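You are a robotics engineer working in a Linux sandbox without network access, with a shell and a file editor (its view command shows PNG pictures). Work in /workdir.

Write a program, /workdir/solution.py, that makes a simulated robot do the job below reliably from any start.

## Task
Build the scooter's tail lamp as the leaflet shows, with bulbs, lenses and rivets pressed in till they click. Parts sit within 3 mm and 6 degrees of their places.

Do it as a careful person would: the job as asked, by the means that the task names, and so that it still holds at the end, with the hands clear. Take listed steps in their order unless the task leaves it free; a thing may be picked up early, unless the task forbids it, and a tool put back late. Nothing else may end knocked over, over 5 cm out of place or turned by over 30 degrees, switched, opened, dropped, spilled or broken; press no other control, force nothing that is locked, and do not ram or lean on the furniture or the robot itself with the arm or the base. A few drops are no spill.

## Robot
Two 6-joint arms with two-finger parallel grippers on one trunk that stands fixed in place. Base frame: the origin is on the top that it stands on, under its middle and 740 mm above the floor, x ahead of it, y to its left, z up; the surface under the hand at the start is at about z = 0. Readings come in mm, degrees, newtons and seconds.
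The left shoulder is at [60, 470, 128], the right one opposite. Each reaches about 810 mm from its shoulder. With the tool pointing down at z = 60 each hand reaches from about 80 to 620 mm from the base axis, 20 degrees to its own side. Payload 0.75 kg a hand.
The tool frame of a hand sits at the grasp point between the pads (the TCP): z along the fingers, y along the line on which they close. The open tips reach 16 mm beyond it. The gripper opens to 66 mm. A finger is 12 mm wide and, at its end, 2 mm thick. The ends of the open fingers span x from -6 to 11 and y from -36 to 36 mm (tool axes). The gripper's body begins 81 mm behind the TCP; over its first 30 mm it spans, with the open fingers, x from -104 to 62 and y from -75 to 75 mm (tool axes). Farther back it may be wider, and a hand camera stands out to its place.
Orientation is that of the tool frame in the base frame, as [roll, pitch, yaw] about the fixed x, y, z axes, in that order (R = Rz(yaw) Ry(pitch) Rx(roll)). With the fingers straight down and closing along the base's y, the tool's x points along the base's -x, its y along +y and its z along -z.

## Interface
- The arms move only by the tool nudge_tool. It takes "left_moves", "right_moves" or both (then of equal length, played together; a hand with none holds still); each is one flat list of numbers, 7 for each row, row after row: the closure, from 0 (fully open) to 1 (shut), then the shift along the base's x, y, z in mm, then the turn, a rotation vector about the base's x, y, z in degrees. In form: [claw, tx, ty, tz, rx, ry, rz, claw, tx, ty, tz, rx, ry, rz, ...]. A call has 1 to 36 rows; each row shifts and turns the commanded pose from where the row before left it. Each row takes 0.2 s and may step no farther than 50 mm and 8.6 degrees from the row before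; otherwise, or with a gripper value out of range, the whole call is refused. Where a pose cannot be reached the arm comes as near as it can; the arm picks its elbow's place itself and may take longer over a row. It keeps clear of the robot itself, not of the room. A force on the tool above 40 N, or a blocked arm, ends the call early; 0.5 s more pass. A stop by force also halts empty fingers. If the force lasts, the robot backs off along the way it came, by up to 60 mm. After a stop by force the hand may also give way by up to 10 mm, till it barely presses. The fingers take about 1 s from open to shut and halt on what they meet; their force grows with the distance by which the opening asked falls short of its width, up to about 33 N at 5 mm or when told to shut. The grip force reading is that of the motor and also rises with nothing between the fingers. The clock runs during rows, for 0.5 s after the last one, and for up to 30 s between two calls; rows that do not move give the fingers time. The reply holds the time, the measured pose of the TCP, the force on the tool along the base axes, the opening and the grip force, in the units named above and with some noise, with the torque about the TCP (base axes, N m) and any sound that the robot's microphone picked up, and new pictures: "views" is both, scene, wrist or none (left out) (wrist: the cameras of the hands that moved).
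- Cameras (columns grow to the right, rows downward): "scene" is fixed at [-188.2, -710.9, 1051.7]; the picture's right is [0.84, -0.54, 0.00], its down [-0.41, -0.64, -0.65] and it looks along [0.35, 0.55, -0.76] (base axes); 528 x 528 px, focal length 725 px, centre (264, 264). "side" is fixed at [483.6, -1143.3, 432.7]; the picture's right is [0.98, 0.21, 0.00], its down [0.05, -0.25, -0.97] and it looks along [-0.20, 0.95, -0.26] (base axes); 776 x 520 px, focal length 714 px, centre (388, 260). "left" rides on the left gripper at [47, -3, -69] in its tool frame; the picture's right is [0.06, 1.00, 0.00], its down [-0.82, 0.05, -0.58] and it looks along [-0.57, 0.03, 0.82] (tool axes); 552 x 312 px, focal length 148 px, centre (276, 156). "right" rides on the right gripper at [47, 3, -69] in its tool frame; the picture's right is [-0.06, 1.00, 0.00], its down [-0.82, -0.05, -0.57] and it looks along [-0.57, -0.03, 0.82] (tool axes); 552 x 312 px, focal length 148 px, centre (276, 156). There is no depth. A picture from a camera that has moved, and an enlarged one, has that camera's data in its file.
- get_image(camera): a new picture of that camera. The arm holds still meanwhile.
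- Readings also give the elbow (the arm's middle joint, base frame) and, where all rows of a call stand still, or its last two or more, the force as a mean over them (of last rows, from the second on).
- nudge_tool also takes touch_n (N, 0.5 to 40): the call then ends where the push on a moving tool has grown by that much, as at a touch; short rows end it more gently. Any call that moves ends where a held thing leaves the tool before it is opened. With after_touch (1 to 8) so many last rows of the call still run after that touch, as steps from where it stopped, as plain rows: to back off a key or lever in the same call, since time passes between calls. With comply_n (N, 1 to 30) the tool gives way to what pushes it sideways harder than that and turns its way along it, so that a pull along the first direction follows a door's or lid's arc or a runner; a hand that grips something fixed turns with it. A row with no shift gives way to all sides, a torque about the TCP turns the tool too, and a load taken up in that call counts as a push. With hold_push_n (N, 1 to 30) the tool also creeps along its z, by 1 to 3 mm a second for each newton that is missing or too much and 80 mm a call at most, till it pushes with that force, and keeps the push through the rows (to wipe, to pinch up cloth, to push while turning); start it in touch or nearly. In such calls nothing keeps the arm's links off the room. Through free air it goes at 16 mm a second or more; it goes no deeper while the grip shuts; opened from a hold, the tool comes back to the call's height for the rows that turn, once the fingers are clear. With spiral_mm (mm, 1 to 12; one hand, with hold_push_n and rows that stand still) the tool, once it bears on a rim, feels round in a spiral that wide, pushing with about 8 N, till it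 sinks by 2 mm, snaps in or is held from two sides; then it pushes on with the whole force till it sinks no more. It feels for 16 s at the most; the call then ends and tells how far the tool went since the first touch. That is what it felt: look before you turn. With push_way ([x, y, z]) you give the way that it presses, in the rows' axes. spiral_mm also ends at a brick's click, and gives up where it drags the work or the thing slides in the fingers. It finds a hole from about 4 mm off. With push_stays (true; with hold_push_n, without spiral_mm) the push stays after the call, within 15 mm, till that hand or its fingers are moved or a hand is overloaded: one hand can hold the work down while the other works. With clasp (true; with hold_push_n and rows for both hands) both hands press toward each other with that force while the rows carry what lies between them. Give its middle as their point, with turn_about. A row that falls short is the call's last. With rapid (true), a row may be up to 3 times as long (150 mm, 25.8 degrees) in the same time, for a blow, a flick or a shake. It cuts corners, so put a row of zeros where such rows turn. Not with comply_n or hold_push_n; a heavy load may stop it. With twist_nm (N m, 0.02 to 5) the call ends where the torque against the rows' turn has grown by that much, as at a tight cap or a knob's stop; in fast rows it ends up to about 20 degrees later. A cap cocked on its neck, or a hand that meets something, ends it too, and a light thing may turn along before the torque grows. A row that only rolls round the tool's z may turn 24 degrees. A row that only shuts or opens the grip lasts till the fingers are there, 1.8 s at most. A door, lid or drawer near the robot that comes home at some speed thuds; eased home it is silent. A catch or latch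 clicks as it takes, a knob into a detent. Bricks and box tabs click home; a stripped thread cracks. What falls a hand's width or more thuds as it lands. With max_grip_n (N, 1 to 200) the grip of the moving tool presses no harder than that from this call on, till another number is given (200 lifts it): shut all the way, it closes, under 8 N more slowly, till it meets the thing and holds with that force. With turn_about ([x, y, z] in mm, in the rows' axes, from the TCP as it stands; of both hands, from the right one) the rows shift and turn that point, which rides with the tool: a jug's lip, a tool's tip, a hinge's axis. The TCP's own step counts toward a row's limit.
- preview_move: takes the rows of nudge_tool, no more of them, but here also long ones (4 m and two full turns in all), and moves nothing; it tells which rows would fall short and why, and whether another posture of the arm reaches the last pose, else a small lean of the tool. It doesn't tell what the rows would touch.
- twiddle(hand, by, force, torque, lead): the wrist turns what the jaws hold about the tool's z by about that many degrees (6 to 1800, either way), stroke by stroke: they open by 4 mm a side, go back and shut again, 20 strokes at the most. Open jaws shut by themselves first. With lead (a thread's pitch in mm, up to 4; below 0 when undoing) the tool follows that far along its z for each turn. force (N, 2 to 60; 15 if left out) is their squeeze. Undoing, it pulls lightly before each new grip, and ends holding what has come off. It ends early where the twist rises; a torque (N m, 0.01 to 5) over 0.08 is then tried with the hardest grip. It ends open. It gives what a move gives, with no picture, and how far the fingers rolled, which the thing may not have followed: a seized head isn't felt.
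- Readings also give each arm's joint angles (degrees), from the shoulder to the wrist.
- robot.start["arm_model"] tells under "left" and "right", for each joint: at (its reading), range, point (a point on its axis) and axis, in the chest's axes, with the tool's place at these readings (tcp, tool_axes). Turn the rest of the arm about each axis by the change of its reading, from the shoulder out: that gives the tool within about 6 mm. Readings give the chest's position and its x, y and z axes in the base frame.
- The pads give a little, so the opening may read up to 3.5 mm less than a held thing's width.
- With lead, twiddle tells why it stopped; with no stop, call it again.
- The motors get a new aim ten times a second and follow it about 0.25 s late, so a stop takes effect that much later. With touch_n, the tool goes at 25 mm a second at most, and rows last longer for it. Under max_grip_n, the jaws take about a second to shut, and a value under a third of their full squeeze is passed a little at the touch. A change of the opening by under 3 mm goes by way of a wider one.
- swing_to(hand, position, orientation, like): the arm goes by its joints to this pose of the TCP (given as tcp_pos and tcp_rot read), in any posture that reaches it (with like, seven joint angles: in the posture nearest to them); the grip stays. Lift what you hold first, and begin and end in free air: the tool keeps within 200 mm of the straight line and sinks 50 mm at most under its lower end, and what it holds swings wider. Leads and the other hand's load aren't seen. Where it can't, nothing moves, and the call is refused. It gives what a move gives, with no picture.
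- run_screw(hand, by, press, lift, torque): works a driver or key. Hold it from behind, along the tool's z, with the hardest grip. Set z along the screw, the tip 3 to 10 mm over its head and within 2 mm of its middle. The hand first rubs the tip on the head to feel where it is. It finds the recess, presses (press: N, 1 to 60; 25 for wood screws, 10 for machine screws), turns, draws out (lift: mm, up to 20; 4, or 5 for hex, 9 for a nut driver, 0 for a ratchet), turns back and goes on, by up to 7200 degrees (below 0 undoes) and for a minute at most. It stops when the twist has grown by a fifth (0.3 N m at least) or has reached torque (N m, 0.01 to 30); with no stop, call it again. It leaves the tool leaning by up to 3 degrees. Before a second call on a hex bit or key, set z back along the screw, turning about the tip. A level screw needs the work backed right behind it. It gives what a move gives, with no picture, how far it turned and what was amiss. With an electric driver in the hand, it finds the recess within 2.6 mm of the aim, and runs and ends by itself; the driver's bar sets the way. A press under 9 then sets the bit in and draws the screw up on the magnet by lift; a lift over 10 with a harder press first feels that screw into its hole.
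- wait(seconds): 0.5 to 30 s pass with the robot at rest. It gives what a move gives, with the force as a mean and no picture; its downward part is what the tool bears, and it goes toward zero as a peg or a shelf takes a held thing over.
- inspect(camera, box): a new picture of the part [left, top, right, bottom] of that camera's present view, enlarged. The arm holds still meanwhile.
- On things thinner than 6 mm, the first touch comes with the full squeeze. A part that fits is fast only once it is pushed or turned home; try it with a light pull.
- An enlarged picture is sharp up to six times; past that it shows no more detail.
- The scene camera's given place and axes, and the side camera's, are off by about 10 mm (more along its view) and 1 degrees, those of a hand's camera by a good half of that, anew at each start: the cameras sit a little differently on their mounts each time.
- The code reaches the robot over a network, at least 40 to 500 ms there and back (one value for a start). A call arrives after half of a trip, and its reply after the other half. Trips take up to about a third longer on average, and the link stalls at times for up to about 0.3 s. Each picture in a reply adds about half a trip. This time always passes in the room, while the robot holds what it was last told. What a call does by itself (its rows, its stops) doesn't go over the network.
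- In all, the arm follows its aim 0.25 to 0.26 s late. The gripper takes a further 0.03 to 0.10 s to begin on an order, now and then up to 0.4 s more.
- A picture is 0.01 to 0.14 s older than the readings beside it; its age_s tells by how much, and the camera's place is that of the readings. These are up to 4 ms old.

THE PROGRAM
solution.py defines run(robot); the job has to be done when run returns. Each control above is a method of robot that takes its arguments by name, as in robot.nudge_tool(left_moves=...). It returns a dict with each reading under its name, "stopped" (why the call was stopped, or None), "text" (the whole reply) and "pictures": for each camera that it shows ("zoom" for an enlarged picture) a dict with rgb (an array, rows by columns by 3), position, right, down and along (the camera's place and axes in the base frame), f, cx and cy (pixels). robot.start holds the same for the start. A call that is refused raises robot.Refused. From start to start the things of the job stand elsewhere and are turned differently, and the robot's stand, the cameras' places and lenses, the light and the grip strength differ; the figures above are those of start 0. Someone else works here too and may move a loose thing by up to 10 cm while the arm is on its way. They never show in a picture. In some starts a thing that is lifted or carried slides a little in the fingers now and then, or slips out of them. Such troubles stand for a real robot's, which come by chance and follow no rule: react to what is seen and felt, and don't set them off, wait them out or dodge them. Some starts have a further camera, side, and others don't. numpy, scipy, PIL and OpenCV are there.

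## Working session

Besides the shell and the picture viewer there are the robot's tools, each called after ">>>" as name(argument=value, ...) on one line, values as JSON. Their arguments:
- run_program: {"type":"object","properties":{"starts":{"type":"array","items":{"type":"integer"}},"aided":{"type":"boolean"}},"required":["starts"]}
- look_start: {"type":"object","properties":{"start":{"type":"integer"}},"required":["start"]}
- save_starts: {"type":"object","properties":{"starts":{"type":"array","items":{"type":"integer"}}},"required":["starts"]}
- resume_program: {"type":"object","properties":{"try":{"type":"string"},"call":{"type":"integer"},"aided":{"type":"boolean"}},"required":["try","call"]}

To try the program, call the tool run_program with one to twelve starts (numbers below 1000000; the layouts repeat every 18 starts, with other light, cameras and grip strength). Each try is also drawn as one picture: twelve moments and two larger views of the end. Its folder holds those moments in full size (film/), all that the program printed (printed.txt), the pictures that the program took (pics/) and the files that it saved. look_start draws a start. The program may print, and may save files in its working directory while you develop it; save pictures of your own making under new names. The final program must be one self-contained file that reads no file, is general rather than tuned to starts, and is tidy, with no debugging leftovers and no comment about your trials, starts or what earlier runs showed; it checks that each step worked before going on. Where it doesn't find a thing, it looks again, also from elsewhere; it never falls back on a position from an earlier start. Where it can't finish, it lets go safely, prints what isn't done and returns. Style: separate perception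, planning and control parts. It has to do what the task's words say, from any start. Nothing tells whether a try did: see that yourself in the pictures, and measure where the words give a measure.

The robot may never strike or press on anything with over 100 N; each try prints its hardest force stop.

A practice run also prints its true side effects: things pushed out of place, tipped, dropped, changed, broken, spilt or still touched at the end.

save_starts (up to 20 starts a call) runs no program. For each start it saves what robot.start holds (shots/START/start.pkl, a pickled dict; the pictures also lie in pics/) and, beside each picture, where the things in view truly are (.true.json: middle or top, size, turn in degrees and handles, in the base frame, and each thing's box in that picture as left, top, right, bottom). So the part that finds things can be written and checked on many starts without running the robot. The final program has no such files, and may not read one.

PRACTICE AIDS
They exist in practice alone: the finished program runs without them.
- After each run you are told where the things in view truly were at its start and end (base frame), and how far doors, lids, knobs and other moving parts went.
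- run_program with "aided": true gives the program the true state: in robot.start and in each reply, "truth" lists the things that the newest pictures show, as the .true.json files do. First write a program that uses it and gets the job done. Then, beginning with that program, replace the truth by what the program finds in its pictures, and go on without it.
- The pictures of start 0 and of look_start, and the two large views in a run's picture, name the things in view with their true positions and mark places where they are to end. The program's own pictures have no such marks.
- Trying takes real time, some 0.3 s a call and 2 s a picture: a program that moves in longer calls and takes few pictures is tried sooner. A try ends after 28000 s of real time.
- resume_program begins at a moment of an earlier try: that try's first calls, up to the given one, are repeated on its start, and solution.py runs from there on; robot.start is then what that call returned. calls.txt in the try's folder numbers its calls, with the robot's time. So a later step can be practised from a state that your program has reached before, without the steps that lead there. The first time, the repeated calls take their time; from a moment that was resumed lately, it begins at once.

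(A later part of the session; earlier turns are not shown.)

```bash
cd /workdir && cat src/a_head.py src/b_shapes.py
```

```text
"""Builds the scooter's tail lamp as the leaflet shows.

Order of work: reflectors, clear bulbs, orange bulbs, lenses, surround, rivets.

The file has five parts: geometry, control, perception, planning and the job.
Lengths are in mm, angles in degrees, forces in newtons. A pose is a 4 x 4 matrix
in the base frame unless its name says otherwise.
"""
import copy
import itertools
import re
from dataclasses import dataclass, field, replace

import cv2
import numpy as np
from scipy.optimize import least_squares
from scipy.spatial.transform import Rotation

# =============================================================================
# Geometry
# =============================================================================

UP = np.array([0.0, 0.0, 1.0])


def rot(vector):
    """Rotation matrix of a rotation vector."""
    return cv2.Rodrigues(np.radians(np.asarray(vector, float)))[0]


def rotvec(matrix):
    return Rotation.from_matrix(matrix[:3, :3]).as_rotvec(degrees=True)


def pose(position=(0, 0, 0), rotation=None):
    out = np.eye(4)
    out[:3, 3] = position
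    if rotation is not None:
        out[:3, :3] = rotation
    return out


def flat_pose(x, y, z=0.0, yaw=0.0):
    return pose((x, y, z), rot((0, 0, yaw)))


def inverse(frame):
    back = frame[:3, :3].T
    return pose(-back @ frame[:3, 3], back)


def carry(frame, points):
    """Points given in a frame, expressed in that frame's parent."""
    return np.asarray(points, float) @ frame[:3, :3].T + frame[:3, 3]


def shifted(frame, shift):
    return pose(frame[:3, 3] + shift, frame[:3, :3])


def nudged(frame, step):
    """A frame after a shift and a turn (six numbers) along its own axes."""
    return frame @ pose(step[:3], rot(step[3:]))


def difference(frame, other):
    """The six numbers that nudge one frame onto the other."""
    step = inverse(frame) @ other
    return np.r_[step[:3, 3], rotvec(step)]


def yaw_of(frame):
    return np.degrees(np.arctan2(frame[1, 0], frame[0, 0]))


def tilt_of(frame):
    return np.degrees(np.arccos(np.clip(frame[2, 2], -1, 1)))


def wrap(angle, period=360.0):
    return (angle + period / 2) % period - period / 2


def norm(vectors):
    return np.linalg.norm(vectors, axis=-1)


def unit(vectors):
    return vectors / np.maximum(norm(vectors), 1e-9)[..., None]


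def outside(area, points):
    """How far points lie beyond a level rectangle (its lowest and highest corner), in x and y."""
    return abs(points[..., :2] - np.clip(points[..., :2], *area))


def hand_rotation(yaw, lean=0.0, roll=0.0):
    """Fingers down. At yaw 0 they close along y; a positive lean lowers the camera's side."""
    return rot((0, 0, yaw)) @ rot((0, -lean, 0)) @ rot((roll, 0, 0)) @ np.diag([-1.0, 1.0, -1.0])


class Linkage:
    """One arm's kinematics: waist, shoulder, elbow, forearm roll, wrist pitch, tool roll."""

    LOW = np.array([-170.0, -85.0, 14.0, -120.0, 12.0, -168.0])
    HIGH = np.array([170.0, 76.0, 158.0, 120.0, 122.0, 168.0])

    def __init__(self, model, chest):
        points = np.array(model["point"]) + chest
        self.shoulder = points[1]
        self.upper = norm(points[3] - points[1])
        self.fore = norm(points[5] - points[3])
        self.hand = norm(np.array(model["tcp"]) + chest - points[5])

    def chain(self, q):
        """The tool's pose, and each joint's axis and a point on it."""
        waist = rot((0, 0, q[0]))
        elbow = self.shoulder + waist @ rot((0, q[1], 0))[:, 2] * self.upper
        fore = waist @ rot((0, q[1] + q[2] - 90, 0)) @ rot((q[3], 0, 0))
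        wrist = elbow + fore[:, 0] * self.fore
        tool = fore @ rot((0, q[4] + 90, 0)) @ rot((0, 0, q[5]))
        axes = np.array([UP, waist[:, 1], waist[:, 1], fore[:, 0], fore[:, 1], tool[:, 2]])
        points = np.array([self.shoulder, self.shoulder, elbow, wrist, wrist, wrist])
        return pose(wrist + tool[:, 2] * self.hand, tool), axes, points

    def forward(self, q):
        return self.chain(q)[0]

    def solve(self, tool):
        """Joint angles for a tool pose; out of reach, the elbow comes out straight."""
        reach = tool[:3, 3] - tool[:3, 2] * self.hand - self.shoulder
        cosine = (reach @ reach - self.upper ** 2 - self.fore ** 2) / (2 * self.upper * self.fore)
        elbow = np.arccos(np.clip(cosine, -1, 1))
        shoulder = (np.arctan2(np.hypot(reach[0], reach[1]), reach[2])
                    - np.arctan2(self.fore * np.sin(elbow), self.upper + self.fore * np.cos(elbow)))
        q = np.degrees([np.arctan2(reach[1], reach[0]), shoulder, elbow])
        m = (rot((0, 0, q[0])) @ rot((0, q[1] + q[2] - 90, 0))).T @ tool[:3, :3]
        wrist = [np.arctan2(m[1, 2], -m[2, 2]), np.arccos(np.clip(m[0, 2], -1, 1)),
                 np.arctan2(m[0, 1], -m[0, 0])]
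        return np.r_[q, np.degrees(wrist)]

    def margin(self, tool):
        """Degrees left to the nearest joint limit; below zero the pose is out of reach."""
        q = self.solve(tool)
        return min((q - self.LOW).min(), (self.HIGH - q).min())

    def torques(self, q, force, point):
        """Joint torques (N m) that a force at a point of the hand exerts."""
        _, axes, points = self.chain(q)
        return (axes * np.cross(point - points, force)).sum(1) / 1000

    def weight_torques(self, q):
        tool, axes, points = self.chain(q)
        links = (((points[1] + points[2]) / 2, 7.8, 2), ((points[2] + points[3]) / 2, 7.4, 3),
                 (points[3] + 80 * tool[:3, 2], 7.8, 6))
        total = np.zeros(6)
        for centre, weight, joints in links:
            lever = centre - points[:joints]
            total[:joints] += weight * (axes[:joints, 1] * lever[:, 0] - axes[:joints, 0] * lever[:, 1])
        return total / 1000

    def line(self, start, end, step, turn):
        """Joint angles along a straight line, turning the way round that the wrist allows."""
        q0, q1 = self.solve(start), self.solve(end)
        sweep = [self.forward(q0 + (q1 - q0) * s) for s in np.linspace(0, 1, 5)]
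        angle = sum(norm(difference(a, b)[3:]) for a, b in zip(sweep, sweep[1:]))
        shift = end[:3, 3] - start[:3, 3]
        count = int(np.ceil(max(norm(shift) / step, angle / turn, 1e-6)))
        return [self.solve(pose(start[:3, 3] + shift * s, self.forward(q0 + (q1 - q0) * s)[:3, :3]))
                for s in np.arange(1, count + 1) / count]


BRIGHT = np.array([1.0, 1.0, 1.0]) / 3      # how log colour changes from outside an edge to inside
DARK = -BRIGHT
ORANGE = np.array([0.3, 0.0, -0.3])
RED = np.array([0.3, -0.15, -0.15])
ANY = np.zeros(3)


@dataclass
class Edges:
    """Points on a thing's visible edges."""
    points: np.ndarray
    along: np.ndarray
    outward: np.ndarray
    contrast: np.ndarray

    def __getitem__(self, keep):
        return Edges(self.points[keep], self.along[keep], self.outward[keep], self.contrast[keep])

    def __len__(self):
        return len(self.points)

    @staticmethod
    def joined(pieces):
        return Edges(*(np.vstack([getattr(piece, name) for piece in pieces])
                       for name in ("points", "along", "outward", "contrast")))


def loop(radius, z, half=(0.0, 0.0), at=(0.0, 0.0), contrast=ANY, spacing=3.0):
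    """A level rounded rectangle: a rectangle of that half size, grown by the radius."""
    points, outward = [], []
    if radius:
        count = 4 * max(3, round(np.pi * radius / 2 / spacing))
        turn = (np.arange(count) + 0.5) * 2 * np.pi / count
        outward.append(np.c_[np.cos(turn), np.sin(turn)])
        points.append(np.sign(outward[0]) * half + radius * outward[0])
    for axis in (0, 1):
        count = int(np.ceil(2 * half[axis] / spacing))
        run = np.outer(((np.arange(count) + 0.5) / max(count, 1) * 2 - 1) * half[axis], np.eye(2)[axis])
        for side in (1, -1):
            outward.append(np.tile(side * np.eye(2)[1 - axis], (count, 1)))
            points.append(run + outward[-1] * (half[1 - axis] + radius))
    points, outward = np.vstack(points) + at, np.vstack(outward)
    outward = np.c_[outward, np.zeros(len(points))]
    return Edges(np.c_[points, np.full(len(points), z)], np.cross(UP, outward), outward,
                 np.tile(contrast, (len(points), 1)))


class Solid:
    """A convex body: a level rectangle, grown by a radius that changes with height."""

    def __init__(self, profile, half=(0.0, 0.0), at=(0.0, 0.0), contrast=ANY):
        self.half, self.at, self.contrast = np.array(half, float), np.array(at, float), contrast
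        profile = np.array(profile, float)
        turn = np.radians(np.add.outer([0, 90, 180, 270], np.linspace(0.01, 89.99, 10)).ravel())
        ways = np.c_[np.cos(turn), np.sin(turn)]
        self.cloud = np.vstack([np.c_[np.sign(ways) * half + radius * ways + at, np.full(len(ways), z)]
                                for radius, z in profile])
        self.centre = (self.cloud.min(0) + self.cloud.max(0)) / 2
        self.radius = norm(self.cloud - self.centre).max()
        walls = unit(np.diff(profile, axis=0))[:, ::-1] * (1, -1)
        self.walls = np.vstack([walls, (0, -1), (0, 1)])
        self.levels = np.r_[(walls * profile[1:]).sum(1), -profile[0, 1], profile[-1, 1]]

    def distance(self, points):
        """A lower bound of the distance to the body; below zero inside it."""
        beyond = abs(points[..., :2] - self.at) - self.half
        radius = norm(np.maximum(beyond, 0)) + np.minimum(beyond.max(-1), 0)
        return (np.stack([radius, points[..., 2]], -1) @ self.walls.T - self.levels).max(-1)

    def covers(self, eye, points):
        """Which points the body hides from the eye."""
        rays = points[:, None] + unit(eye - points)[:, None] * np.geomspace(0.5, 60, 20)[:, None]
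        return self.distance(rays).min(1) < 0.1

    def outline(self, eye, count=56):
        sight = unit(self.centre - eye)
        across = unit(np.cross(sight, np.eye(3)[abs(sight).argmin()]))
        rays = self.cloud - eye
        flat = rays @ np.array([across, np.cross(sight, across)]).T / (rays @ sight)[:, None]
        hull = cv2.convexHull((1000 * flat).astype(np.float32), returnPoints=False).ravel()
        hull = np.r_[hull, hull[0]]
        run = np.r_[0, np.cumsum(norm(np.diff(flat[hull], axis=0)))]
        place = np.interp((np.arange(count) + 0.5) / count * run[-1], run, np.arange(len(hull)))
        first, second = self.cloud[hull[place.astype(int)]], self.cloud[hull[place.astype(int) + 1]]
        points = first + (second - first) * (place % 1)[:, None]
        outward = unit(np.cross(second - first, points - eye))
        outward *= np.sign(((points - self.centre) * outward).sum(1))[:, None]
        return Edges(points, np.cross(outward, unit(points - eye)), outward, np.tile(self.contrast, (count, 1)))


def prism(radius, bottom, top, half=(0.0, 0.0), at=(0.0, 0.0), contrast=ANY):
    return Solid([(radius, bottom), (radius, top)], half, at, contrast)


def seen_through(mouth, eye, edges):
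    """Those edges inside a hollow that the eye sees through the hollow's top."""
    top = mouth.cloud[:, 2].max()
    rays = eye - edges.points
    exits = edges.points + rays * ((top - edges.points[:, 2]) / np.maximum(rays[:, 2], 1e-3))[:, None]
    exits[:, 2] = mouth.centre[2]
    return edges[mouth.distance(exits) < -0.3]


class Shape:
    """A part's form. It stands on z = 0, and x is its long way."""
    INSETS = (2.0, 4.0, 6.0)

    def __init__(self, *solids):
        self.solids = solids
        self.cloud = np.vstack([solid.cloud for solid in solids])
        self.size = np.ptp(self.cloud, axis=0)
        self.centre = self.cloud[:, 2].max() / 2 * UP
        length, width, _ = np.ptp(solids[0].cloud, axis=0)
        sole = [(x, y, 0) for x in np.arange(width - length, length - width, 24) / 2 for y in (-width / 2, 0, width / 2)]
        self.bulk = np.vstack([self.cloud[::3], *sole])     # points for checking its room
        self.plain = self      # what can be seen of it from afar

    def edges(self, eye):
        pieces = []
        for solid in self.solids:
            outline = solid.outline(eye, int(np.clip(1.2 * norm(np.ptp(solid.cloud, axis=0)), 28, 110)))
            for other in self.solids:
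                if other is not solid:
                    outline = outline[~other.covers(eye, outline.points)]
            pieces.append(outline)
        return Edges.joined(pieces + self.inner_edges(eye))

    def inner_edges(self, eye):
        return []

    def skin(self, eye):
        """Points inside the outline, where the part shows its colour."""
        outline = self.solids[0].outline(eye, 60 // len(self.INSETS))
        return np.vstack([outline.points - inset * outline.outward for inset in self.INSETS])


class Reflector(Shape):
    def __init__(self, radius, half, holes, hole, floor=2.5, height=19.8, wall=1.1):
        super().__init__(Solid([(radius - 0.6, 0), (radius, 0.8), (radius, height)], half))
        self.mouth = prism(radius - wall, 0, height, half)
        self.rim = loop(radius - wall, height, half, contrast=DARK)
        self.holes = Edges.joined([loop(hole, floor, at=(x, 0)) for x in holes])
        self.underside = [loop(radius - wall, 0, half), *(loop(hole + 0.7, 0, at=(x, 0)) for x in holes)]

    def inner_edges(self, eye):
        if eye[2] < 0:
            return self.underside
        return [self.rim, seen_through(self.mouth, eye, self.holes)] if eye[2] > self.size[2] else []


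class Bulb(Shape):
    """A glass on a flat blade. The blade's top shows through the glass, and each face has two dark strips."""

    def __init__(self, profile, blade, contrast, floor_contrast):
        radius, z = profile[0]
        super().__init__(Solid(profile, contrast=contrast),
                         Solid([(0.05, 0), (0.6, 0.7), (0.6, z)], np.subtract(blade, 0.55)))
        self.plain = Shape(self.solids[0])
        self.floor = loop(radius, z, contrast=floor_contrast, spacing=1.5)
        self.blade_top = loop(0, z + 0.3, blade, contrast=-floor_contrast, spacing=0.9)
        face, strip, side, up = np.array(list(itertools.product((1, -1), (1, -1), (1, -1), range(2, 8)))).T
        self.strips = Edges(np.c_[strip * blade[0] / 2 + 0.3 * side, face * blade[1], up], np.tile(UP, (len(up), 1)),
                            np.outer(side, (1, 0, 0)), np.tile(DARK, (len(up), 1)))

    def inner_edges(self, eye):
        sight = unit(eye - self.centre)
        facing = np.sign(self.strips.points[:, 1]) * sight[1] > 0.3
        strips = self.strips[facing & ~self.solids[0].covers(eye, self.strips.points)]
        return [strips, self.floor, self.blade_top] if sight[2] > 0.15 else [strips]


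class Lens(Shape):
    def __init__(self, radius, shoulder, crown, half, contrast, height=48.0, wall=1.4):
        turn = np.linspace(0, np.pi / 2, 7)
        dome = np.c_[crown + (radius - crown) * np.cos(turn), shoulder + (height - shoulder) * np.sin(turn)]
        super().__init__(Solid([(radius, 0), *dome], half, contrast=contrast))
        self.rim = [loop(radius, 0, half, contrast=contrast), loop(radius - wall, 0, half, contrast=-contrast)]

    def inner_edges(self, eye):
        return self.rim if eye[2] < -10 else []


class Rivet(Shape):
    def __init__(self, head, neck, shoulder, top, crown, stem, tip):
        super().__init__(Solid([(head, neck), (head, shoulder), (crown, top)]),
                         Solid([(tip, 0), (stem, 2), (stem, neck)]))
        self.crown = loop(crown, top, spacing=1.5)

    def inner_edges(self, eye):
        return [self.crown] if eye[2] > self.size[2] else []


class Surround(Shape):
    INSETS = (2.2,)

    def __init__(self, radius, height, tab, opening, corner, length, hole):
        ends = (-1, 1)
        super().__init__(prism(radius, 0, height, (76, 0), contrast=DARK),
                         *(prism(4.5, 0, tab, (10.5, 8.5), (115 * end, 0), DARK) for end in ends))
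        windows = [(corner, height, (length - corner, opening - corner), (0, 0))]
        windows += [(opening, height, (0, 0), (76 * end, 0)) for end in ends]
        windows += [(hole, tab, (0, 0), (117 * end, 0)) for end in ends]
        self.windows = [(prism(r, 0, z, half, at), loop(r, z, half, at, BRIGHT, 5), loop(r, 0, half, at, BRIGHT, 5))
                        for r, z, half, at in windows]

    def inner_edges(self, eye):
        pieces = []
        for mouth, top, bottom in self.windows:
            pieces += [top[((eye - top.points) * top.outward).sum(1) > 0], seen_through(mouth, eye, bottom)]
        return pieces


class Housing:
    """The lamp's housing in its jig. Its x runs lengthwise; z = 0 is the bench."""
    DECK, RIM, SOCKET_TOP, JIG = 33.7, 42.2, 45.2, 26.6
    STOP_AT, INDICATOR_AT, RIVET_AT = 20.0, 76.0, 117.0

    def __init__(self):
        pieces = [loop(13.2, self.RIM, (29.85, 5.85), contrast=DARK, spacing=5)]
        flanks = loop(0, self.DECK, (72, 27.95), spacing=5)
        pieces.append(flanks[flanks.outward[:, 0] == 0])
        for end in (1, -1):
            stop, indicator, rivet = ((end * u, 0) for u in (self.STOP_AT, self.INDICATOR_AT, self.RIVET_AT))
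            tab = loop(4.5, self.DECK, (8.4, 8.4), rivet)
            pieces += [loop(11.0, self.SOCKET_TOP - 1.1, at=stop, contrast=BRIGHT),
                       loop(8.5, self.SOCKET_TOP - 1.1, at=indicator, contrast=BRIGHT, spacing=2.3),
                       loop(0, self.SOCKET_TOP - 1.4, (7.8, 2.5), stop, DARK),
                       loop(0, self.SOCKET_TOP - 1.4, (5.0, 2.2), indicator, DARK),
                       loop(19.05, self.RIM, at=indicator, contrast=DARK, spacing=5),
                       loop(4.1, self.DECK - 0.6, at=rivet, contrast=DARK, spacing=1.6),
                       tab[tab.outward[:, 0] * end > -0.1]]
            for side in (1, -1):
                block = loop(0, self.JIG, (12.4, 4), (end * 62.5, side * 33.9), BRIGHT, 4)
                pieces.append(block[block.outward[:, 1] * side > -0.5])
        self.lines = Edges.joined(pieces)
        self.solids = [prism(28, 0, self.DECK, (76, 0)), prism(4.5, 0, self.DECK, (125.5, 8.4)),
                       prism(21, 0, self.RIM, (76, 0)), prism(3, 0, 24, (14, 10), (4, 42)),
                       prism(1, 0, 13, (11, 8), (34, 53))]
        self.solids += [prism(0.5, 0, top, (12, reach), (62.5 * end, 0))
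                        for end in (1, -1) for top, reach in ((self.JIG, 37.6), (12, 40))]
        self.grey = np.array([(u, v, self.DECK) for u in (-125, -108, -50, 50, 108, 125) for v in (-8, 8)])
        self.corners = np.array([(u, v, self.DECK) for u in (-131, 131) for v in (-16, 16)]
                                + [(u, v, self.JIG) for u in (-76, 76) for v in (-39, 39)], float)

    def edges(self, eye):
        return self.lines


HOUSING = Housing()


@dataclass(eq=False)
class Kind:
    name: str
    shape: Shape
    colour: tuple         # ranges of log red/green, log green/blue and log brightness, against the housing's grey
    period: float         # it looks the same after this turn; 0 if it is round
    tips_at: float        # how high on it the fingertips go
    seat: float           # the height of its foot when it is home
    mouth: float          # the height of its foot when it begins to go in
    places: tuple         # where along the housing parts of this kind go
    clicks: bool = True
    handed: bool = False  # the two look alike, but each catches in one of the places only
    falls: tuple = (90, 180)    # the angles at which it comes to rest when it tips over

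    @property
    def width(self):
        return self.shape.size[1]

    @property
    def oblong(self):
        return self.shape.size[0] > 1.2 * self.width

    def resting(self, tip, on_end=False):
        """Its pose on the bench when tipped over by that angle, sideways or onto its end."""
        turn = rot((tip, 0, 0)) @ rot((0, 0, 90 * on_end))
        return pose(-turn @ self.shape.centre * (1, 1, 0) - (self.shape.cloud @ turn[2]).min() * UP, turn)

    def rests(self, fallen=True):
        """The poses in which it can be on the bench: upright, and then the fallen ones."""
        poses = [self.resting(tip) for tip in (0, *self.falls)]
        if self.oblong and 90 in self.falls:
            poses.append(self.resting(90, on_end=True))
        return poses if fallen else poses[:1]


MIDDLE, ENDS = (0.0,), (Housing.INDICATOR_AT, -Housing.INDICATOR_AT)
CHROME = ((-0.08, 0.1), (-0.08, 0.11), (-1.1, 0.7))
LONG_REFLECTOR = Kind("long reflector", Reflector(12, (30, 6), (-20, 20), hole=12.0), CHROME,
                      period=180, tips_at=11.0, seat=34.3, mouth=Housing.SOCKET_TOP, places=MIDDLE, clicks=False)
ROUND_REFLECTOR = Kind("round reflector", Reflector(18, (0, 0), (0,), hole=9.25), CHROME,
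                       period=0, tips_at=11.0, seat=34.3, mouth=Housing.SOCKET_TOP, places=ENDS, clicks=False)
CLEAR_BULB = Kind("clear bulb",
                  Bulb([(8.17, 10), (10, 14.7), (10, 31.4), (7.5, 38), (5.9, 39.65), (2, 40.95)],
                       (7.6, 2.37), ANY, BRIGHT),
                  ((-0.05, 0.06), (-0.05, 0.065), (-0.6, 0.4)),
                  period=180, tips_at=20.0, seat=35.8, mouth=Housing.SOCKET_TOP,
                  places=(Housing.STOP_AT, -Housing.STOP_AT), falls=(90,))
ORANGE_BULB = Kind("orange bulb",
                   Bulb([(6.14, 9.1), (7.5, 13.8), (7.5, 29.1), (5.74, 33.8), (4.85, 35), (1.5, 36)],
                        (4.93, 2.05), ORANGE, np.array([0.5, 0, 0])),
                   ((0.3, 0.75), (0.5, 2.2), (-1.4, 0.0)),
                   period=180, tips_at=20.0, seat=35.8, mouth=Housing.SOCKET_TOP, places=ENDS, falls=(90,))
RED_LENS = Kind("red lens", Lens(16.2, 35.5, 4.0, (30.7, 6.6), RED), ((0.45, 2.2), (-0.1, 0.24), (-2.0, -0.7)),
                period=180, tips_at=17.0, seat=33.9, mouth=Housing.RIM, places=MIDDLE)
ORANGE_LENS = Kind("orange lens", Lens(23.0, 33.8, 15.0, (0, 0), ORANGE), ((0.35, 0.95), (0.45, 2.4), (-1.7, -0.2)),
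                   period=0, tips_at=17.0, seat=33.9, mouth=Housing.RIM, places=ENDS, handed=True)
SURROUND = Kind("surround", Surround(28.3, 13.0, 4.0, 24.1, 18.3, 48.3, 4.8), ((-0.1, 0.1), (-0.1, 0.12), (-3.0, -0.7)),
                period=180, tips_at=2.5, seat=34.2, mouth=71.0, places=MIDDLE, clicks=False, falls=())
RIVET = Kind("rivet", Rivet(8, 13.9, 22.5, 24, 6.46, 3.83, 2.5), ((-0.06, 0.1), (0.035, 0.22), (-0.45, 0.8)),
             period=0, tips_at=15.5, seat=25.5, mouth=Housing.DECK, places=(Housing.RIVET_AT, -Housing.RIVET_AT),
             falls=(71, 90, 180))
ORDER = (LONG_REFLECTOR, ROUND_REFLECTOR, CLEAR_BULB, ORANGE_BULB, ORANGE_LENS, RED_LENS, SURROUND, RIVET)
# The wooden board for spare bulbs is no part of the lamp, but it can be in the fingers' way.
BOARD = Kind("board", Shape(prism(1, 0, 7, (77.5, 47), (-2, 0)), prism(1, 0, 19, (19, 47), (56.5, 0)),
                            *(prism(radius, 7, 17, at=(x, y), contrast=DARK)
                              for radius, x in ((10.5, -55.5), (8.5, 0)) for y in (25, -25))),
             ((0.1, 0.35), (0.2, 0.7), (-0.7, 0.4)), period=360, tips_at=0, seat=0, mouth=0, places=())


class Hand:
    """The gripper's form, in tool axes."""
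    PAD = np.array([2.5, 0.0, 9.0])
    # A finger's cross sections: z, then from and to in x, then from and to in y beyond the opening.
    SECTIONS = np.array([(-62, -28, 25, 4, 26), (-52, -32, 31, 4, 26), (-35, -24, 20, 3, 23.5),
                         (-20, -17.4, 16.1, 2, 18), (0, -8.5, 11, 0.8, 9.5), (16, -2.5, 7.5, 0, 2)])
    # Rail, camera, motor and wrist: the lowest and the highest corner of each.
    BLOCKS = (((-35, -75, -111), (32, 75, -81)), ((30, -24, -100), (64, 24, -64)),
              ((-110, -24, -140), (-35, 24, -86)), ((-45, -40, -240), (32, 40, -111)))

    def __init__(self):
        heights = np.r_[np.arange(16, -20, -3), np.arange(-20, -82, -8)]
        sections = np.array([np.interp(heights, self.SECTIONS[:, 0], column) for column in self.SECTIONS.T]).T
        self.finger = np.array([(x, y, z) for z, x0, x1, y0, y1 in sections
                                for x in np.linspace(x0, x1, 5) for y in (y0, y1)])
        faces = []
        for low, high in self.BLOCKS:
            ticks = [np.linspace(a, b, int((b - a) / 14) + 2) for a, b in zip(low, high)]
            grid = np.stack(np.meshgrid(*ticks), -1).reshape(-1, 3)
            faces.append(grid[((grid == low) | (grid == high)).any(1)])
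        self.body = np.vstack(faces)
        # What the robot keeps away from its own body: the gripper's whole width, down to the tips.
        self.span = np.array([(x, y, z) for x in (-25, 25) for y in (-70, -35, 0, 35, 70) for z in (-100, -45, 10)])

    def fingers(self, opening):
        return [(self.finger + (0, opening / 2, 0)) * (1, side, 1) for side in (1, -1)]

    def points(self, opening):
        return np.vstack([*self.fingers(opening), self.body])


HAND = Hand()
```

```bash
cd /workdir && cat src/c_control.py src/d_vision.py
```

```text
# =============================================================================
# Control
# =============================================================================

class Stopped(Exception):
    """A move ended early or could not be made."""


class Arm:
    """Moves one arm in true coordinates, making up for its joints' sag, friction and offsets."""

    STIFFNESS = np.radians([43.0, 265.0, 227.0, 78.0, 37.0, 10.4])   # N m a degree
    SAG = np.array([0.0, 0.02, 0.08, 0.0, 0.03, 0.0])
    SAG_PER_NM = np.array([0.0, 0.162, 0.15, 0.7, 0.4, 0.0])
    BAND = np.array([0.27, 0.09, 0.42, 0.15, 0.12, 0.29])            # friction's dead band
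    BAND_PER_NM = np.array([0.0, 0.089, 0.0, 0.0, 0.0, 0.0])
    LAG_ROWS = np.array([0.28, 0.0, 0.03, 0.06, 0.45, 0.2])          # behind the quickest joint
    OPENING = 66.0

    def __init__(self, robot, side):
        self.robot, self.side = robot, side
        self.sign = 1 if side == "left" else -1
        self.links = Linkage(robot.start["arm_model"][side], np.round(robot.start["chest position"]))
        self.offsets = np.zeros(6)      # true joint angles less their readings
        self.claw = 0.0
        self.sounds = []
        self.pops = []                  # tool poses between which something came loose
        self._read(robot.start)
        self._guess_command()

    def reading_in(self, reply):
        turn = Rotation.from_euler("xyz", reply[self.side + "_tcp_rot"], degrees=True)
        return pose(reply[self.side + "_tcp_pos"], turn.as_matrix())

    def _read(self, reply):
        self.motors = self.links.solve(self.reading_in(reply))
        self.width = reply[self.side + "_width"]
        self.force = np.array(reply.get(self.side + "_mean force", reply[self.side + "_ft_force"]))

    @property
    def tool(self):
        """Where the tool truly is."""
        return self.links.forward(self.motors + self.offsets)

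    @property
    def clicked(self):
        """Whether the latest sound was that of a part going home, not of one coming loose."""
        return bool(self.sounds) and self.sounds[-1] != "pop"

    def _give(self, motors):
        """How far the joints sag, and how wide their dead bands are."""
        load = self.links.weight_torques(motors)
        return self.SAG + self.SAG_PER_NM * load, self.BAND + self.BAND_PER_NM * abs(load)

    def _guess_command(self):
        self.command = self.links.forward(self.motors - self._give(self.motors)[0])
        self.command_known = False

    def renew_command(self):
        """In free air, give an absolute aim, so that the commanded pose is known exactly."""
        position = np.round(self.command[:3, 3], 1)
        angles = np.round(Rotation.from_matrix(self.command[:3, :3]).as_euler("xyz", degrees=True), 1)
        try:
            reply = self.robot.swing_to(hand=self.side, position=position.tolist(), orientation=angles.tolist())
        except self.robot.Refused:
            return
        self._read(reply)
        self.command = pose(position, Rotation.from_euler("xyz", angles, degrees=True).as_matrix())
        self.command_known = not reply["stopped"]

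    def _play(self, commands, **options):
        """Send commanded joint angles as rows."""
        rows, aims, aim = [], [], self.command
        for q in commands:
            goal = self.links.forward(q)
            shift, turn = goal[:3, 3] - aim[:3, 3], rotvec(goal[:3, :3] @ aim[:3, :3].T)
            count = int(max(norm(shift) / 49, norm(turn) / 8.5)) + 1
            shift, turn = np.round(shift / count, 1), np.degrees(np.round(np.radians(turn / count), 4))
            for _ in range(count):
                aim = pose(aim[:3, 3] + shift, rot(turn) @ aim[:3, :3])
                rows.append([self.claw, *shift, *turn])
                aims.append(aim)
        for first in range(0, len(rows), 36):
            batch, before = np.array(rows[first:first + 36]), self.tool
            reply = self.robot.nudge_tool(**{self.side + "_moves": batch.ravel().tolist()}, **options)
            self._read(reply)
            self.command = aims[first + len(batch) - 1]
            heard = re.findall("snap|click|pop", str(reply.get("heard")))
            self.sounds += heard
            if "pop" in heard:
                self.pops += [before, self.tool]
            if reply["stopped"] or "out of reach" in reply["text"]:
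                self._guess_command()
                raise Stopped(reply["stopped"] or "a pose is out of reach")
        return reply

    def follow(self, path, rest=1, **options):
        """Run through true joint angles. The last row centres the dead bands, so nothing creeps."""
        path = np.vstack([self.motors, np.array(path) - self.offsets])
        path = np.vstack([path] + [path[-1]] * (rest + 1))
        commands, way = [], np.zeros(6)
        for before, here, after in zip(path, path[1:], path[2:]):
            sag, band = self._give(here)
            way = np.clip(way + (here - before) / 0.04, -1, 1)
            commands.append(here - sag + band * way + self.LAG_ROWS * (after - before) / 2)
        return self._play(commands + [path[-1] - sag], **options)

    def move(self, *goals, step=40.0, turn=7.5, **options):
        """Go through tool poses along straight lines, easing into the last one."""
        path, here = [self.motors + self.offsets], self.tool
        for goal in goals:
            path += self.links.line(here, goal, step, turn)
            here = goal
        last = path[-1] - path[-2]
        if abs(last).max() > 1.0:
            path[-1:] = [path[-1] - last * share for share in (0.4, 0.1, 0.0)]
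        return self.follow(path[1:], **options)

    def reaches(self, goal):
        """Whether the robot, which keeps clear of itself, would let the tool down to a pose."""
        path = self.links.line(self.tool, shifted(goal, 130 * UP), 150.0, 30.0) + [self.links.solve(goal)]
        aims = [self.command] + [self.links.forward(q - self.offsets) for q in path]
        rows = [np.r_[0.0, (b - a)[:3, 3], rotvec(b[:3, :3] @ a[:3, :3].T)] for a, b in zip(aims, aims[1:])]
        try:
            reply = self.robot.preview_move(**{self.side + "_moves": np.ravel(rows).tolist()})
        except self.robot.Refused:
            return False
        return "fall short" not in reply["text"]

    def settle(self, goal, point, within):
        """Correct till a point that rides with the tool is near where the goal has it. Tells whether it is."""
        for tries_left in (2, 1, 0):
            miss = carry(self.tool, point) - carry(goal, point)
            if norm(miss * (1, 1, 0.6)) < within or miss[2] > 4 or not tries_left:
                return norm(miss) < 4
            self.move(goal, step=4.0, rest=0)

    def ask_opening(self, opening):
        """The fingers go to this opening during the next move; 0 shuts them."""
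        self.claw = float(np.clip((self.OPENING - opening) / 66.7, 0, 1)) if opening else 1.0

    def set_opening(self, opening):
        self.ask_opening(opening)
        self._play([self.links.solve(self.command)] * 3)

    def press(self, goal, point, *forces):
        """Aim at a pose, and on top of that push a point that rides with the tool down, force by force."""
        q = self.links.solve(goal)
        sag, band = self._give(q - self.offsets)
        torques = [self.links.torques(q, -force * UP, carry(goal, point)) for force in forces]
        return self._play([q - self.offsets - sag + torque / self.STIFFNESS + band * np.tanh(torque / 0.5)
                           for torque in torques])


# =============================================================================
# Perception
# =============================================================================

RING = cv2.circle(np.zeros((33, 33), np.uint8), (16, 16), 16, 1)      # goes round a socket


class View:
    """A picture with its camera's true pose."""

    def __init__(self, picture, camera, grey=0.0):
        self.rgb = picture["rgb"]
        self.smooth = cv2.GaussianBlur(self.rgb.astype(np.float32), (0, 0), 0.6)
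        self.logs = np.log(self.smooth + 20) - np.float32(grey)
        self.ceiling = np.log(247 + 20) - grey
        self.f = picture["f"]
        self.centre = np.array([picture["cx"], picture["cy"]]) - 0.5
        self.camera = camera
        self.clear = np.zeros(self.rgb.shape[:2], np.uint8)
        self.clear[2:-2, 2:-2] = 1

    @property
    def eye(self):
        return self.camera[:3, 3]

    def project(self, points):
        local = (points - self.eye) @ self.camera[:3, :3]
        return local[..., :2] / np.maximum(local[..., 2:], 1.0) * self.f + self.centre

    def pixels_per_mm(self, point):
        return self.f / max((point - self.eye) @ self.camera[:3, 2], 1.0)

    def hide(self, points, margin=2):
        """Leave out what lies behind a convex body."""
        hull = cv2.convexHull(np.clip(self.project(points), -2e4, 2e4).round().astype(np.int32))
        cv2.fillConvexPoly(self.clear, hull, 0)
        cv2.polylines(self.clear, [hull], True, 0, 2 * margin + 1)

    def without(self, bodies):
        view = copy.copy(self)
        view.clear = self.clear.copy()
        for frame, solid in bodies:
            points = carry(frame, solid.cloud)
            points = points[(points - self.eye) @ self.camera[:3, 2] > 5]
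            if len(points):
                view.hide(points)
        return view

    def shows(self, pixels):
        height, width = self.clear.shape
        return self.clear[np.clip(pixels[..., 1].round(), 0, height - 1).astype(int),
                          np.clip(pixels[..., 0].round(), 0, width - 1).astype(int)] > 0

    def has_colour(self, logs, colour):
        """Which of these pixels may be of a colour. An overexposed channel is truly brighter than it reads."""
        most = logs + 0.25 * (logs > self.ceiling)
        (low, high), brightness = np.transpose(colour), logs.mean(-1)
        tinted = (most[..., :2] - logs[..., 1:] > low[:2]) & (logs[..., :2] - most[..., 1:] < high[:2])
        return tinted.all(-1) & (brightness > low[2]) & (brightness < high[2])

    def coloured(self, points, colour):
        """For each of these points that is in view, whether it has a colour."""
        pixels = self.project(points)
        return self.has_colour(sample(self.logs, pixels[None])[0], colour)[self.shows(pixels)]

    def plan(self, low, high, z):
        """The picture laid on a level plane, one pixel a millimetre, and where it is valid."""
        x, y = np.meshgrid(np.arange(low[0], high[0]), np.arange(low[1], high[1]), indexing="ij")
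        pixels = self.project(np.dstack([x, y, np.full(x.shape, z)]))
        return sample(self.logs, pixels), self.shows(pixels)

    def trace(self, edges, frame):
        """Where edges lie in the picture, and their outward directions there."""
        pixels = self.project(carry(frame, edges.points))
        along = self.project(carry(frame, edges.points + 0.05 * edges.along)) - pixels
        outward = self.project(carry(frame, edges.points + 0.05 * edges.outward)) - pixels
        normals = unit(along[:, ::-1] * (1, -1))
        return pixels, normals * np.where((normals * outward).sum(1) < 0, -1, 1)[:, None]

    def nearest_edges(self, pixels, normals, contrast, reach):
        """How far along each normal the picture has a fitting edge, and whether it has one."""
        steps = np.arange(-np.ceil(reach) - 1, np.ceil(reach) + 1.1, 0.5)
        lines = pixels[:, None] + normals[:, None] * steps[:, None]
        sideways = (normals[:, ::-1] * (1, -1))[:, None]
        profile = sum(sample(self.smooth, lines + k * sideways) for k in (-1.2, 0, 1.2)) / 3
        drop = (profile[:, :-2] - profile[:, 2:]) / (profile.mean(1, keepdims=True) + 20)
        strength, steps = edge_strength(drop, contrast[:, None]), steps[2:-2]
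        before, here, after = strength[:, :-2], strength[:, 1:-1], strength[:, 2:]
        peaks = np.where((here >= before) & (here >= after) & (here > 0.025), here, 0)
        best = (np.sqrt(peaks) * np.exp(-0.5 * (steps / reach) ** 2)).argmax(1)
        a, b, c = (values[np.arange(len(best)), best] for values in (before, here, after))
        found = peaks.max(1) > 0
        offsets = np.where(found, steps[best] + 0.25 * (a - c) / np.minimum(a - 2 * b + c, -1e-6), 0)
        return offsets, found & self.shows(pixels + normals * offsets[:, None])


def sample(image, pixels):
    pixels = pixels.astype(np.float32)
    return cv2.remap(image, pixels[..., 0], pixels[..., 1], cv2.INTER_LINEAR, borderMode=cv2.BORDER_REPLICATE)


def edge_strength(drop, contrast):
    """How well a fall in log colour across an edge agrees with the expected contrast."""
    grey = drop @ BRIGHT
    any_kind = np.sqrt(np.maximum(9 * ((drop * drop) @ BRIGHT) - 8 * grey * grey, 0))
    return np.where(contrast.any(-1), np.einsum("...k,...k->...", drop, contrast), any_kind)


@dataclass
class Fit:
    frame: np.ndarray
    support: float            # the share of the edges in view that the pictures bear out
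    shown: float              # the share of the edges that is in view
    information: np.ndarray   # inverse covariance of a nudge of the frame


def fit_edges(shape, views, guess, spread, reach, start=None):
    """Lay a shape's edges on the pictures'. The spread (six numbers, or six nudges) says how sure the guess is."""
    frame = guess if start is None else start
    spread = np.diag(spread) if np.ndim(spread) == 1 else spread
    prior = np.linalg.inv(spread.T @ spread)
    for share in (1.0, 1.0, 0.6, 0.35, 0.2, 0.0, 0.0):
        slopes, gaps, weights, scales, total = [], [], [], [], 0
        for view in views:
            edges = shape.edges(carry(inverse(frame), view.eye))
            pixels, normals = view.trace(edges, frame)
            keep = view.shows(pixels)
            total += len(edges)
            if not keep.any():
                continue
            edges, pixels, normals = edges[keep], pixels[keep], normals[keep]
            zoom = view.pixels_per_mm(frame[:3, 3])
            window = max(2.0, 0.5 * zoom, share * reach * zoom)
            offsets, found = view.nearest_edges(pixels, normals, edges.contrast, window)
            moved = [view.project(carry(nudged(frame, step), edges.points)) for step in np.eye(6) * 1e-3]
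            slopes.append(((np.array(moved) - pixels) * normals).sum(2).T * 1e3)
            gaps.append(offsets)
            weights.append(found)
            scales.append(np.full(len(edges), window / 2))
        if not slopes:
            return Fit(frame, 0.0, 0.0, prior)
        slopes, gaps, found, scales = (np.concatenate(v) for v in (slopes, gaps, weights, scales))
        pull, step = difference(frame, guess), np.zeros(6)
        for widen in (3, 2, 1, 1, 1):
            misfit = (gaps - slopes @ step) / scales
            weight = found / (1 + (misfit / widen) ** 2) ** 2 / scales ** 2
            information = slopes.T @ (slopes * weight[:, None]) + prior
            step = np.linalg.solve(information, slopes.T @ (weight * gaps) + prior @ pull)
        frame = nudged(frame, step)
    return Fit(frame, np.mean(found & (abs(misfit) < 1)), len(gaps) / total, information)


def peaks_of(image, apart, most):
    """The highest local maxima, as rows and columns."""
    spots = np.argwhere((image == cv2.dilate(image, np.ones((2 * apart + 1,) * 2, np.uint8))) & (image > 0))
    return spots[np.argsort(-image[spots[:, 0], spots[:, 1]])[:most]]


def find_housing(view, expected=None):
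    """Fit the housing where it is expected, or else to four bright sockets in a row."""
    if expected is not None:
        fit = fit_edges(HOUSING, [view], expected, (10, 10, 20, 6, 6, 6), 4.0)
        if fit.support > 0.93:
            return fit
    low = view.eye[:2] - 320
    plan, valid = view.plan(low, low + 640, Housing.SOCKET_TOP)
    bright = cv2.morphologyEx(plan.mean(2), cv2.MORPH_CLOSE, np.ones((7, 7), np.uint8))
    around = cv2.dilate(cv2.GaussianBlur(plan.mean(2), (0, 0), 2), RING)
    spots = (cv2.GaussianBlur(bright, (0, 0), 3.5) - around) * valid
    peaks = peaks_of(cv2.GaussianBlur(np.maximum(spots, 0), (0, 0), 2), 10, 40)
    inner = (1 - Housing.STOP_AT / Housing.INDICATOR_AT) / 2
    rows = []
    for a in peaks:
        for b in peaks:
            scale = norm(b - a) / (2 * Housing.INDICATOR_AT)
            if tuple(b[::-1]) > tuple(a[::-1]) and 0.85 < scale < 1.15:
                weakest = min(spots[tuple(np.round(a + (b - a) * s).astype(int))] for s in (0, inner, 1 - inner, 1))
                rows.append((weakest, scale, low + (a + b) / 2, b - a))
    best = Fit(pose(), 0.0, 0.0, np.eye(6))
    for _, scale, middle, way in sorted(rows, key=lambda row: -row[0])[:3]:
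        top = view.eye + (np.r_[middle, Housing.SOCKET_TOP] - view.eye) / scale
        guess = flat_pose(*(top - Housing.SOCKET_TOP * UP), np.degrees(np.arctan2(way[1], way[0])))
        for reach in (4.0, 3.0):
            fit = fit_edges(HOUSING, [view], guess, (10, 10, 20, 6, 6, 6), reach)
            guess = fit.frame
        best = max(best, fit, key=lambda f: f.support)
        if best.support > 0.7:
            break
    return best


class HandCamera:
    """Takes pictures with a hand's camera and says where it truly was."""

    def __init__(self, robot, arm):
        self.robot, self.arm = robot, arm
        self.whole = robot.start["pictures"][arm.side]
        self.pairs = []
        self.greys = []     # the housing's colour, as this camera shows it
        self.note_given_place(robot.start)
        self.mount = self.given_mount

    @staticmethod
    def given_pose(picture):
        u, _, v = np.linalg.svd(np.array([picture["right"], picture["down"], picture["along"]]).T)
        return pose(picture["position"], u @ v)

    def note_given_place(self, reply):
        """Learn how the place that comes with a picture follows from the tool's reading."""
        self.pairs.append((self.arm.reading_in(reply), self.given_pose(reply["pictures"][self.arm.side])))
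        terms = np.vstack([np.c_[tool[:3, :3], np.eye(3)] for tool, _ in self.pairs] + [0.1 * np.eye(6)[3:]])
        gaps = np.concatenate([(camera - tool)[:3, 3] for tool, camera in self.pairs] + [np.zeros(3)])
        solution = np.linalg.lstsq(terms, gaps, rcond=None)[0]
        turns = Rotation.from_matrix([(inverse(tool) @ camera)[:3, :3] for tool, camera in self.pairs])
        self.given_mount, self.given_shift = pose(solution[:3], turns.mean().as_matrix()), solution[3:]

    def motors_at(self, picture):
        camera = shifted(self.given_pose(picture), -self.given_shift)
        return self.arm.links.solve(camera @ inverse(self.given_mount))

    def view_of(self, picture):
        tool = self.arm.links.forward(self.motors_at(picture) + self.arm.offsets)
        view = View(picture, tool @ self.mount, np.median(self.greys, 0) if self.greys else 0.0)
        view.tool, view.picture = tool, picture
        for finger in HAND.fingers(self.arm.width):
            view.hide(carry(tool, finger[finger[:, 2] > -55]))
        return view

    def look(self, points, margin=10.0):
        """An enlarged picture of these points."""
        whole = View(self.whole, self.arm.tool @ self.mount)
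        size = np.array(whole.clear.shape[::-1], float)
        pixels = np.clip(whole.project(points), 0, size)
        low, high = pixels.min(0), pixels.max(0)
        extent = high - low + 2 * margin * whole.pixels_per_mm(points.mean(0))
        box = size * np.clip((extent / size).max(), 1 / 6, 0.9)
        corner = np.clip((low + high - box) / 2, 0, size - box)
        return self.look_at_box(np.r_[corner, np.minimum(corner + box, size)])

    def look_wide(self, zoom):
        """The middle of the field that the fingers leave free."""
        height, width = self.whole["rgb"].shape[:2]
        return self.look_at_box((width / 2 * (1 - 1 / zoom), 0, width / 2 * (1 + 1 / zoom), height / zoom))

    def look_at_box(self, box):
        reply = self.robot.inspect(camera=self.arm.side, box=[float(v) for v in box])
        return self.view_of(reply["pictures"]["zoom"])

    def watching(self, target, distance, rotation, ahead=9.0):
        """The tool pose in which the camera sees a target so many degrees ahead of the fingers' direction."""
        sight = rot((0, -ahead, 0))[:, 2]
        return pose(target - rotation @ (sight * distance + self.mount[:3, 3]), rotation)


class Calibration:
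    """Finds the joints' offsets, the cameras' mounts and the housing's pose from pictures of the housing."""

    SPREAD = np.r_[1.0, 0.6, 0.6, 2.5, 2.0, 1.5, 6.0, 6.0, 6.0, 0.5, 0.5, 0.5]
    PLAY = np.diag(np.square([0.15, 0.15, 0.2, 0.06, 0.06, 0.06]))

    def __init__(self, cameras):
        self.cameras = cameras
        self.sightings = []
        self.values = None
        self.housing = None

    def add(self, camera, view, fit):
        weight = np.linalg.cholesky(np.linalg.inv(np.linalg.inv(fit.information) + self.PLAY)).T
        self.sightings.append((camera, view.picture, inverse(view.camera) @ fit.frame, weight))
        deck = view.project(carry(fit.frame, HOUSING.grey))
        if view.shows(deck).any():
            camera.greys.append(np.median(np.log(sample(view.smooth, deck[None])[0][view.shows(deck)] + 20), 0))
        if self.values is None:
            self.values = np.r_[np.zeros(12 * len(self.cameras)), fit.frame[:2, 3], 0.0, yaw_of(fit.frame)]
        motors = [camera.motors_at(picture) for camera, picture, _, _ in self.sightings]
        self.values = least_squares(self._misfit, self.values, args=(motors,), loss="soft_l1", f_scale=2.5,
                                    x_scale="jac", max_nfev=25, ftol=1e-4).x
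        self._apply(self.values)

    def count(self, camera):
        return sum(sighting[0] is camera for sighting in self.sightings)

    def _apply(self, values):
        for camera, own in zip(self.cameras, values[:-4].reshape(-1, 12)):
            camera.arm.offsets, camera.mount = own[:6], nudged(camera.given_mount, own[6:])
        self.housing = flat_pose(*values[-4:])

    def _misfit(self, values, motors):
        self._apply(values)
        terms = [(values[:-4].reshape(-1, 12) / self.SPREAD).ravel(), values[-2:-1] / 1.0]
        for (camera, _, seen, weight), q in zip(self.sightings, motors):
            tool = camera.arm.links.forward(q + camera.arm.offsets)
            terms.append(weight @ difference(tool @ camera.mount @ seen, self.housing))
        return np.concatenate(terms)
```

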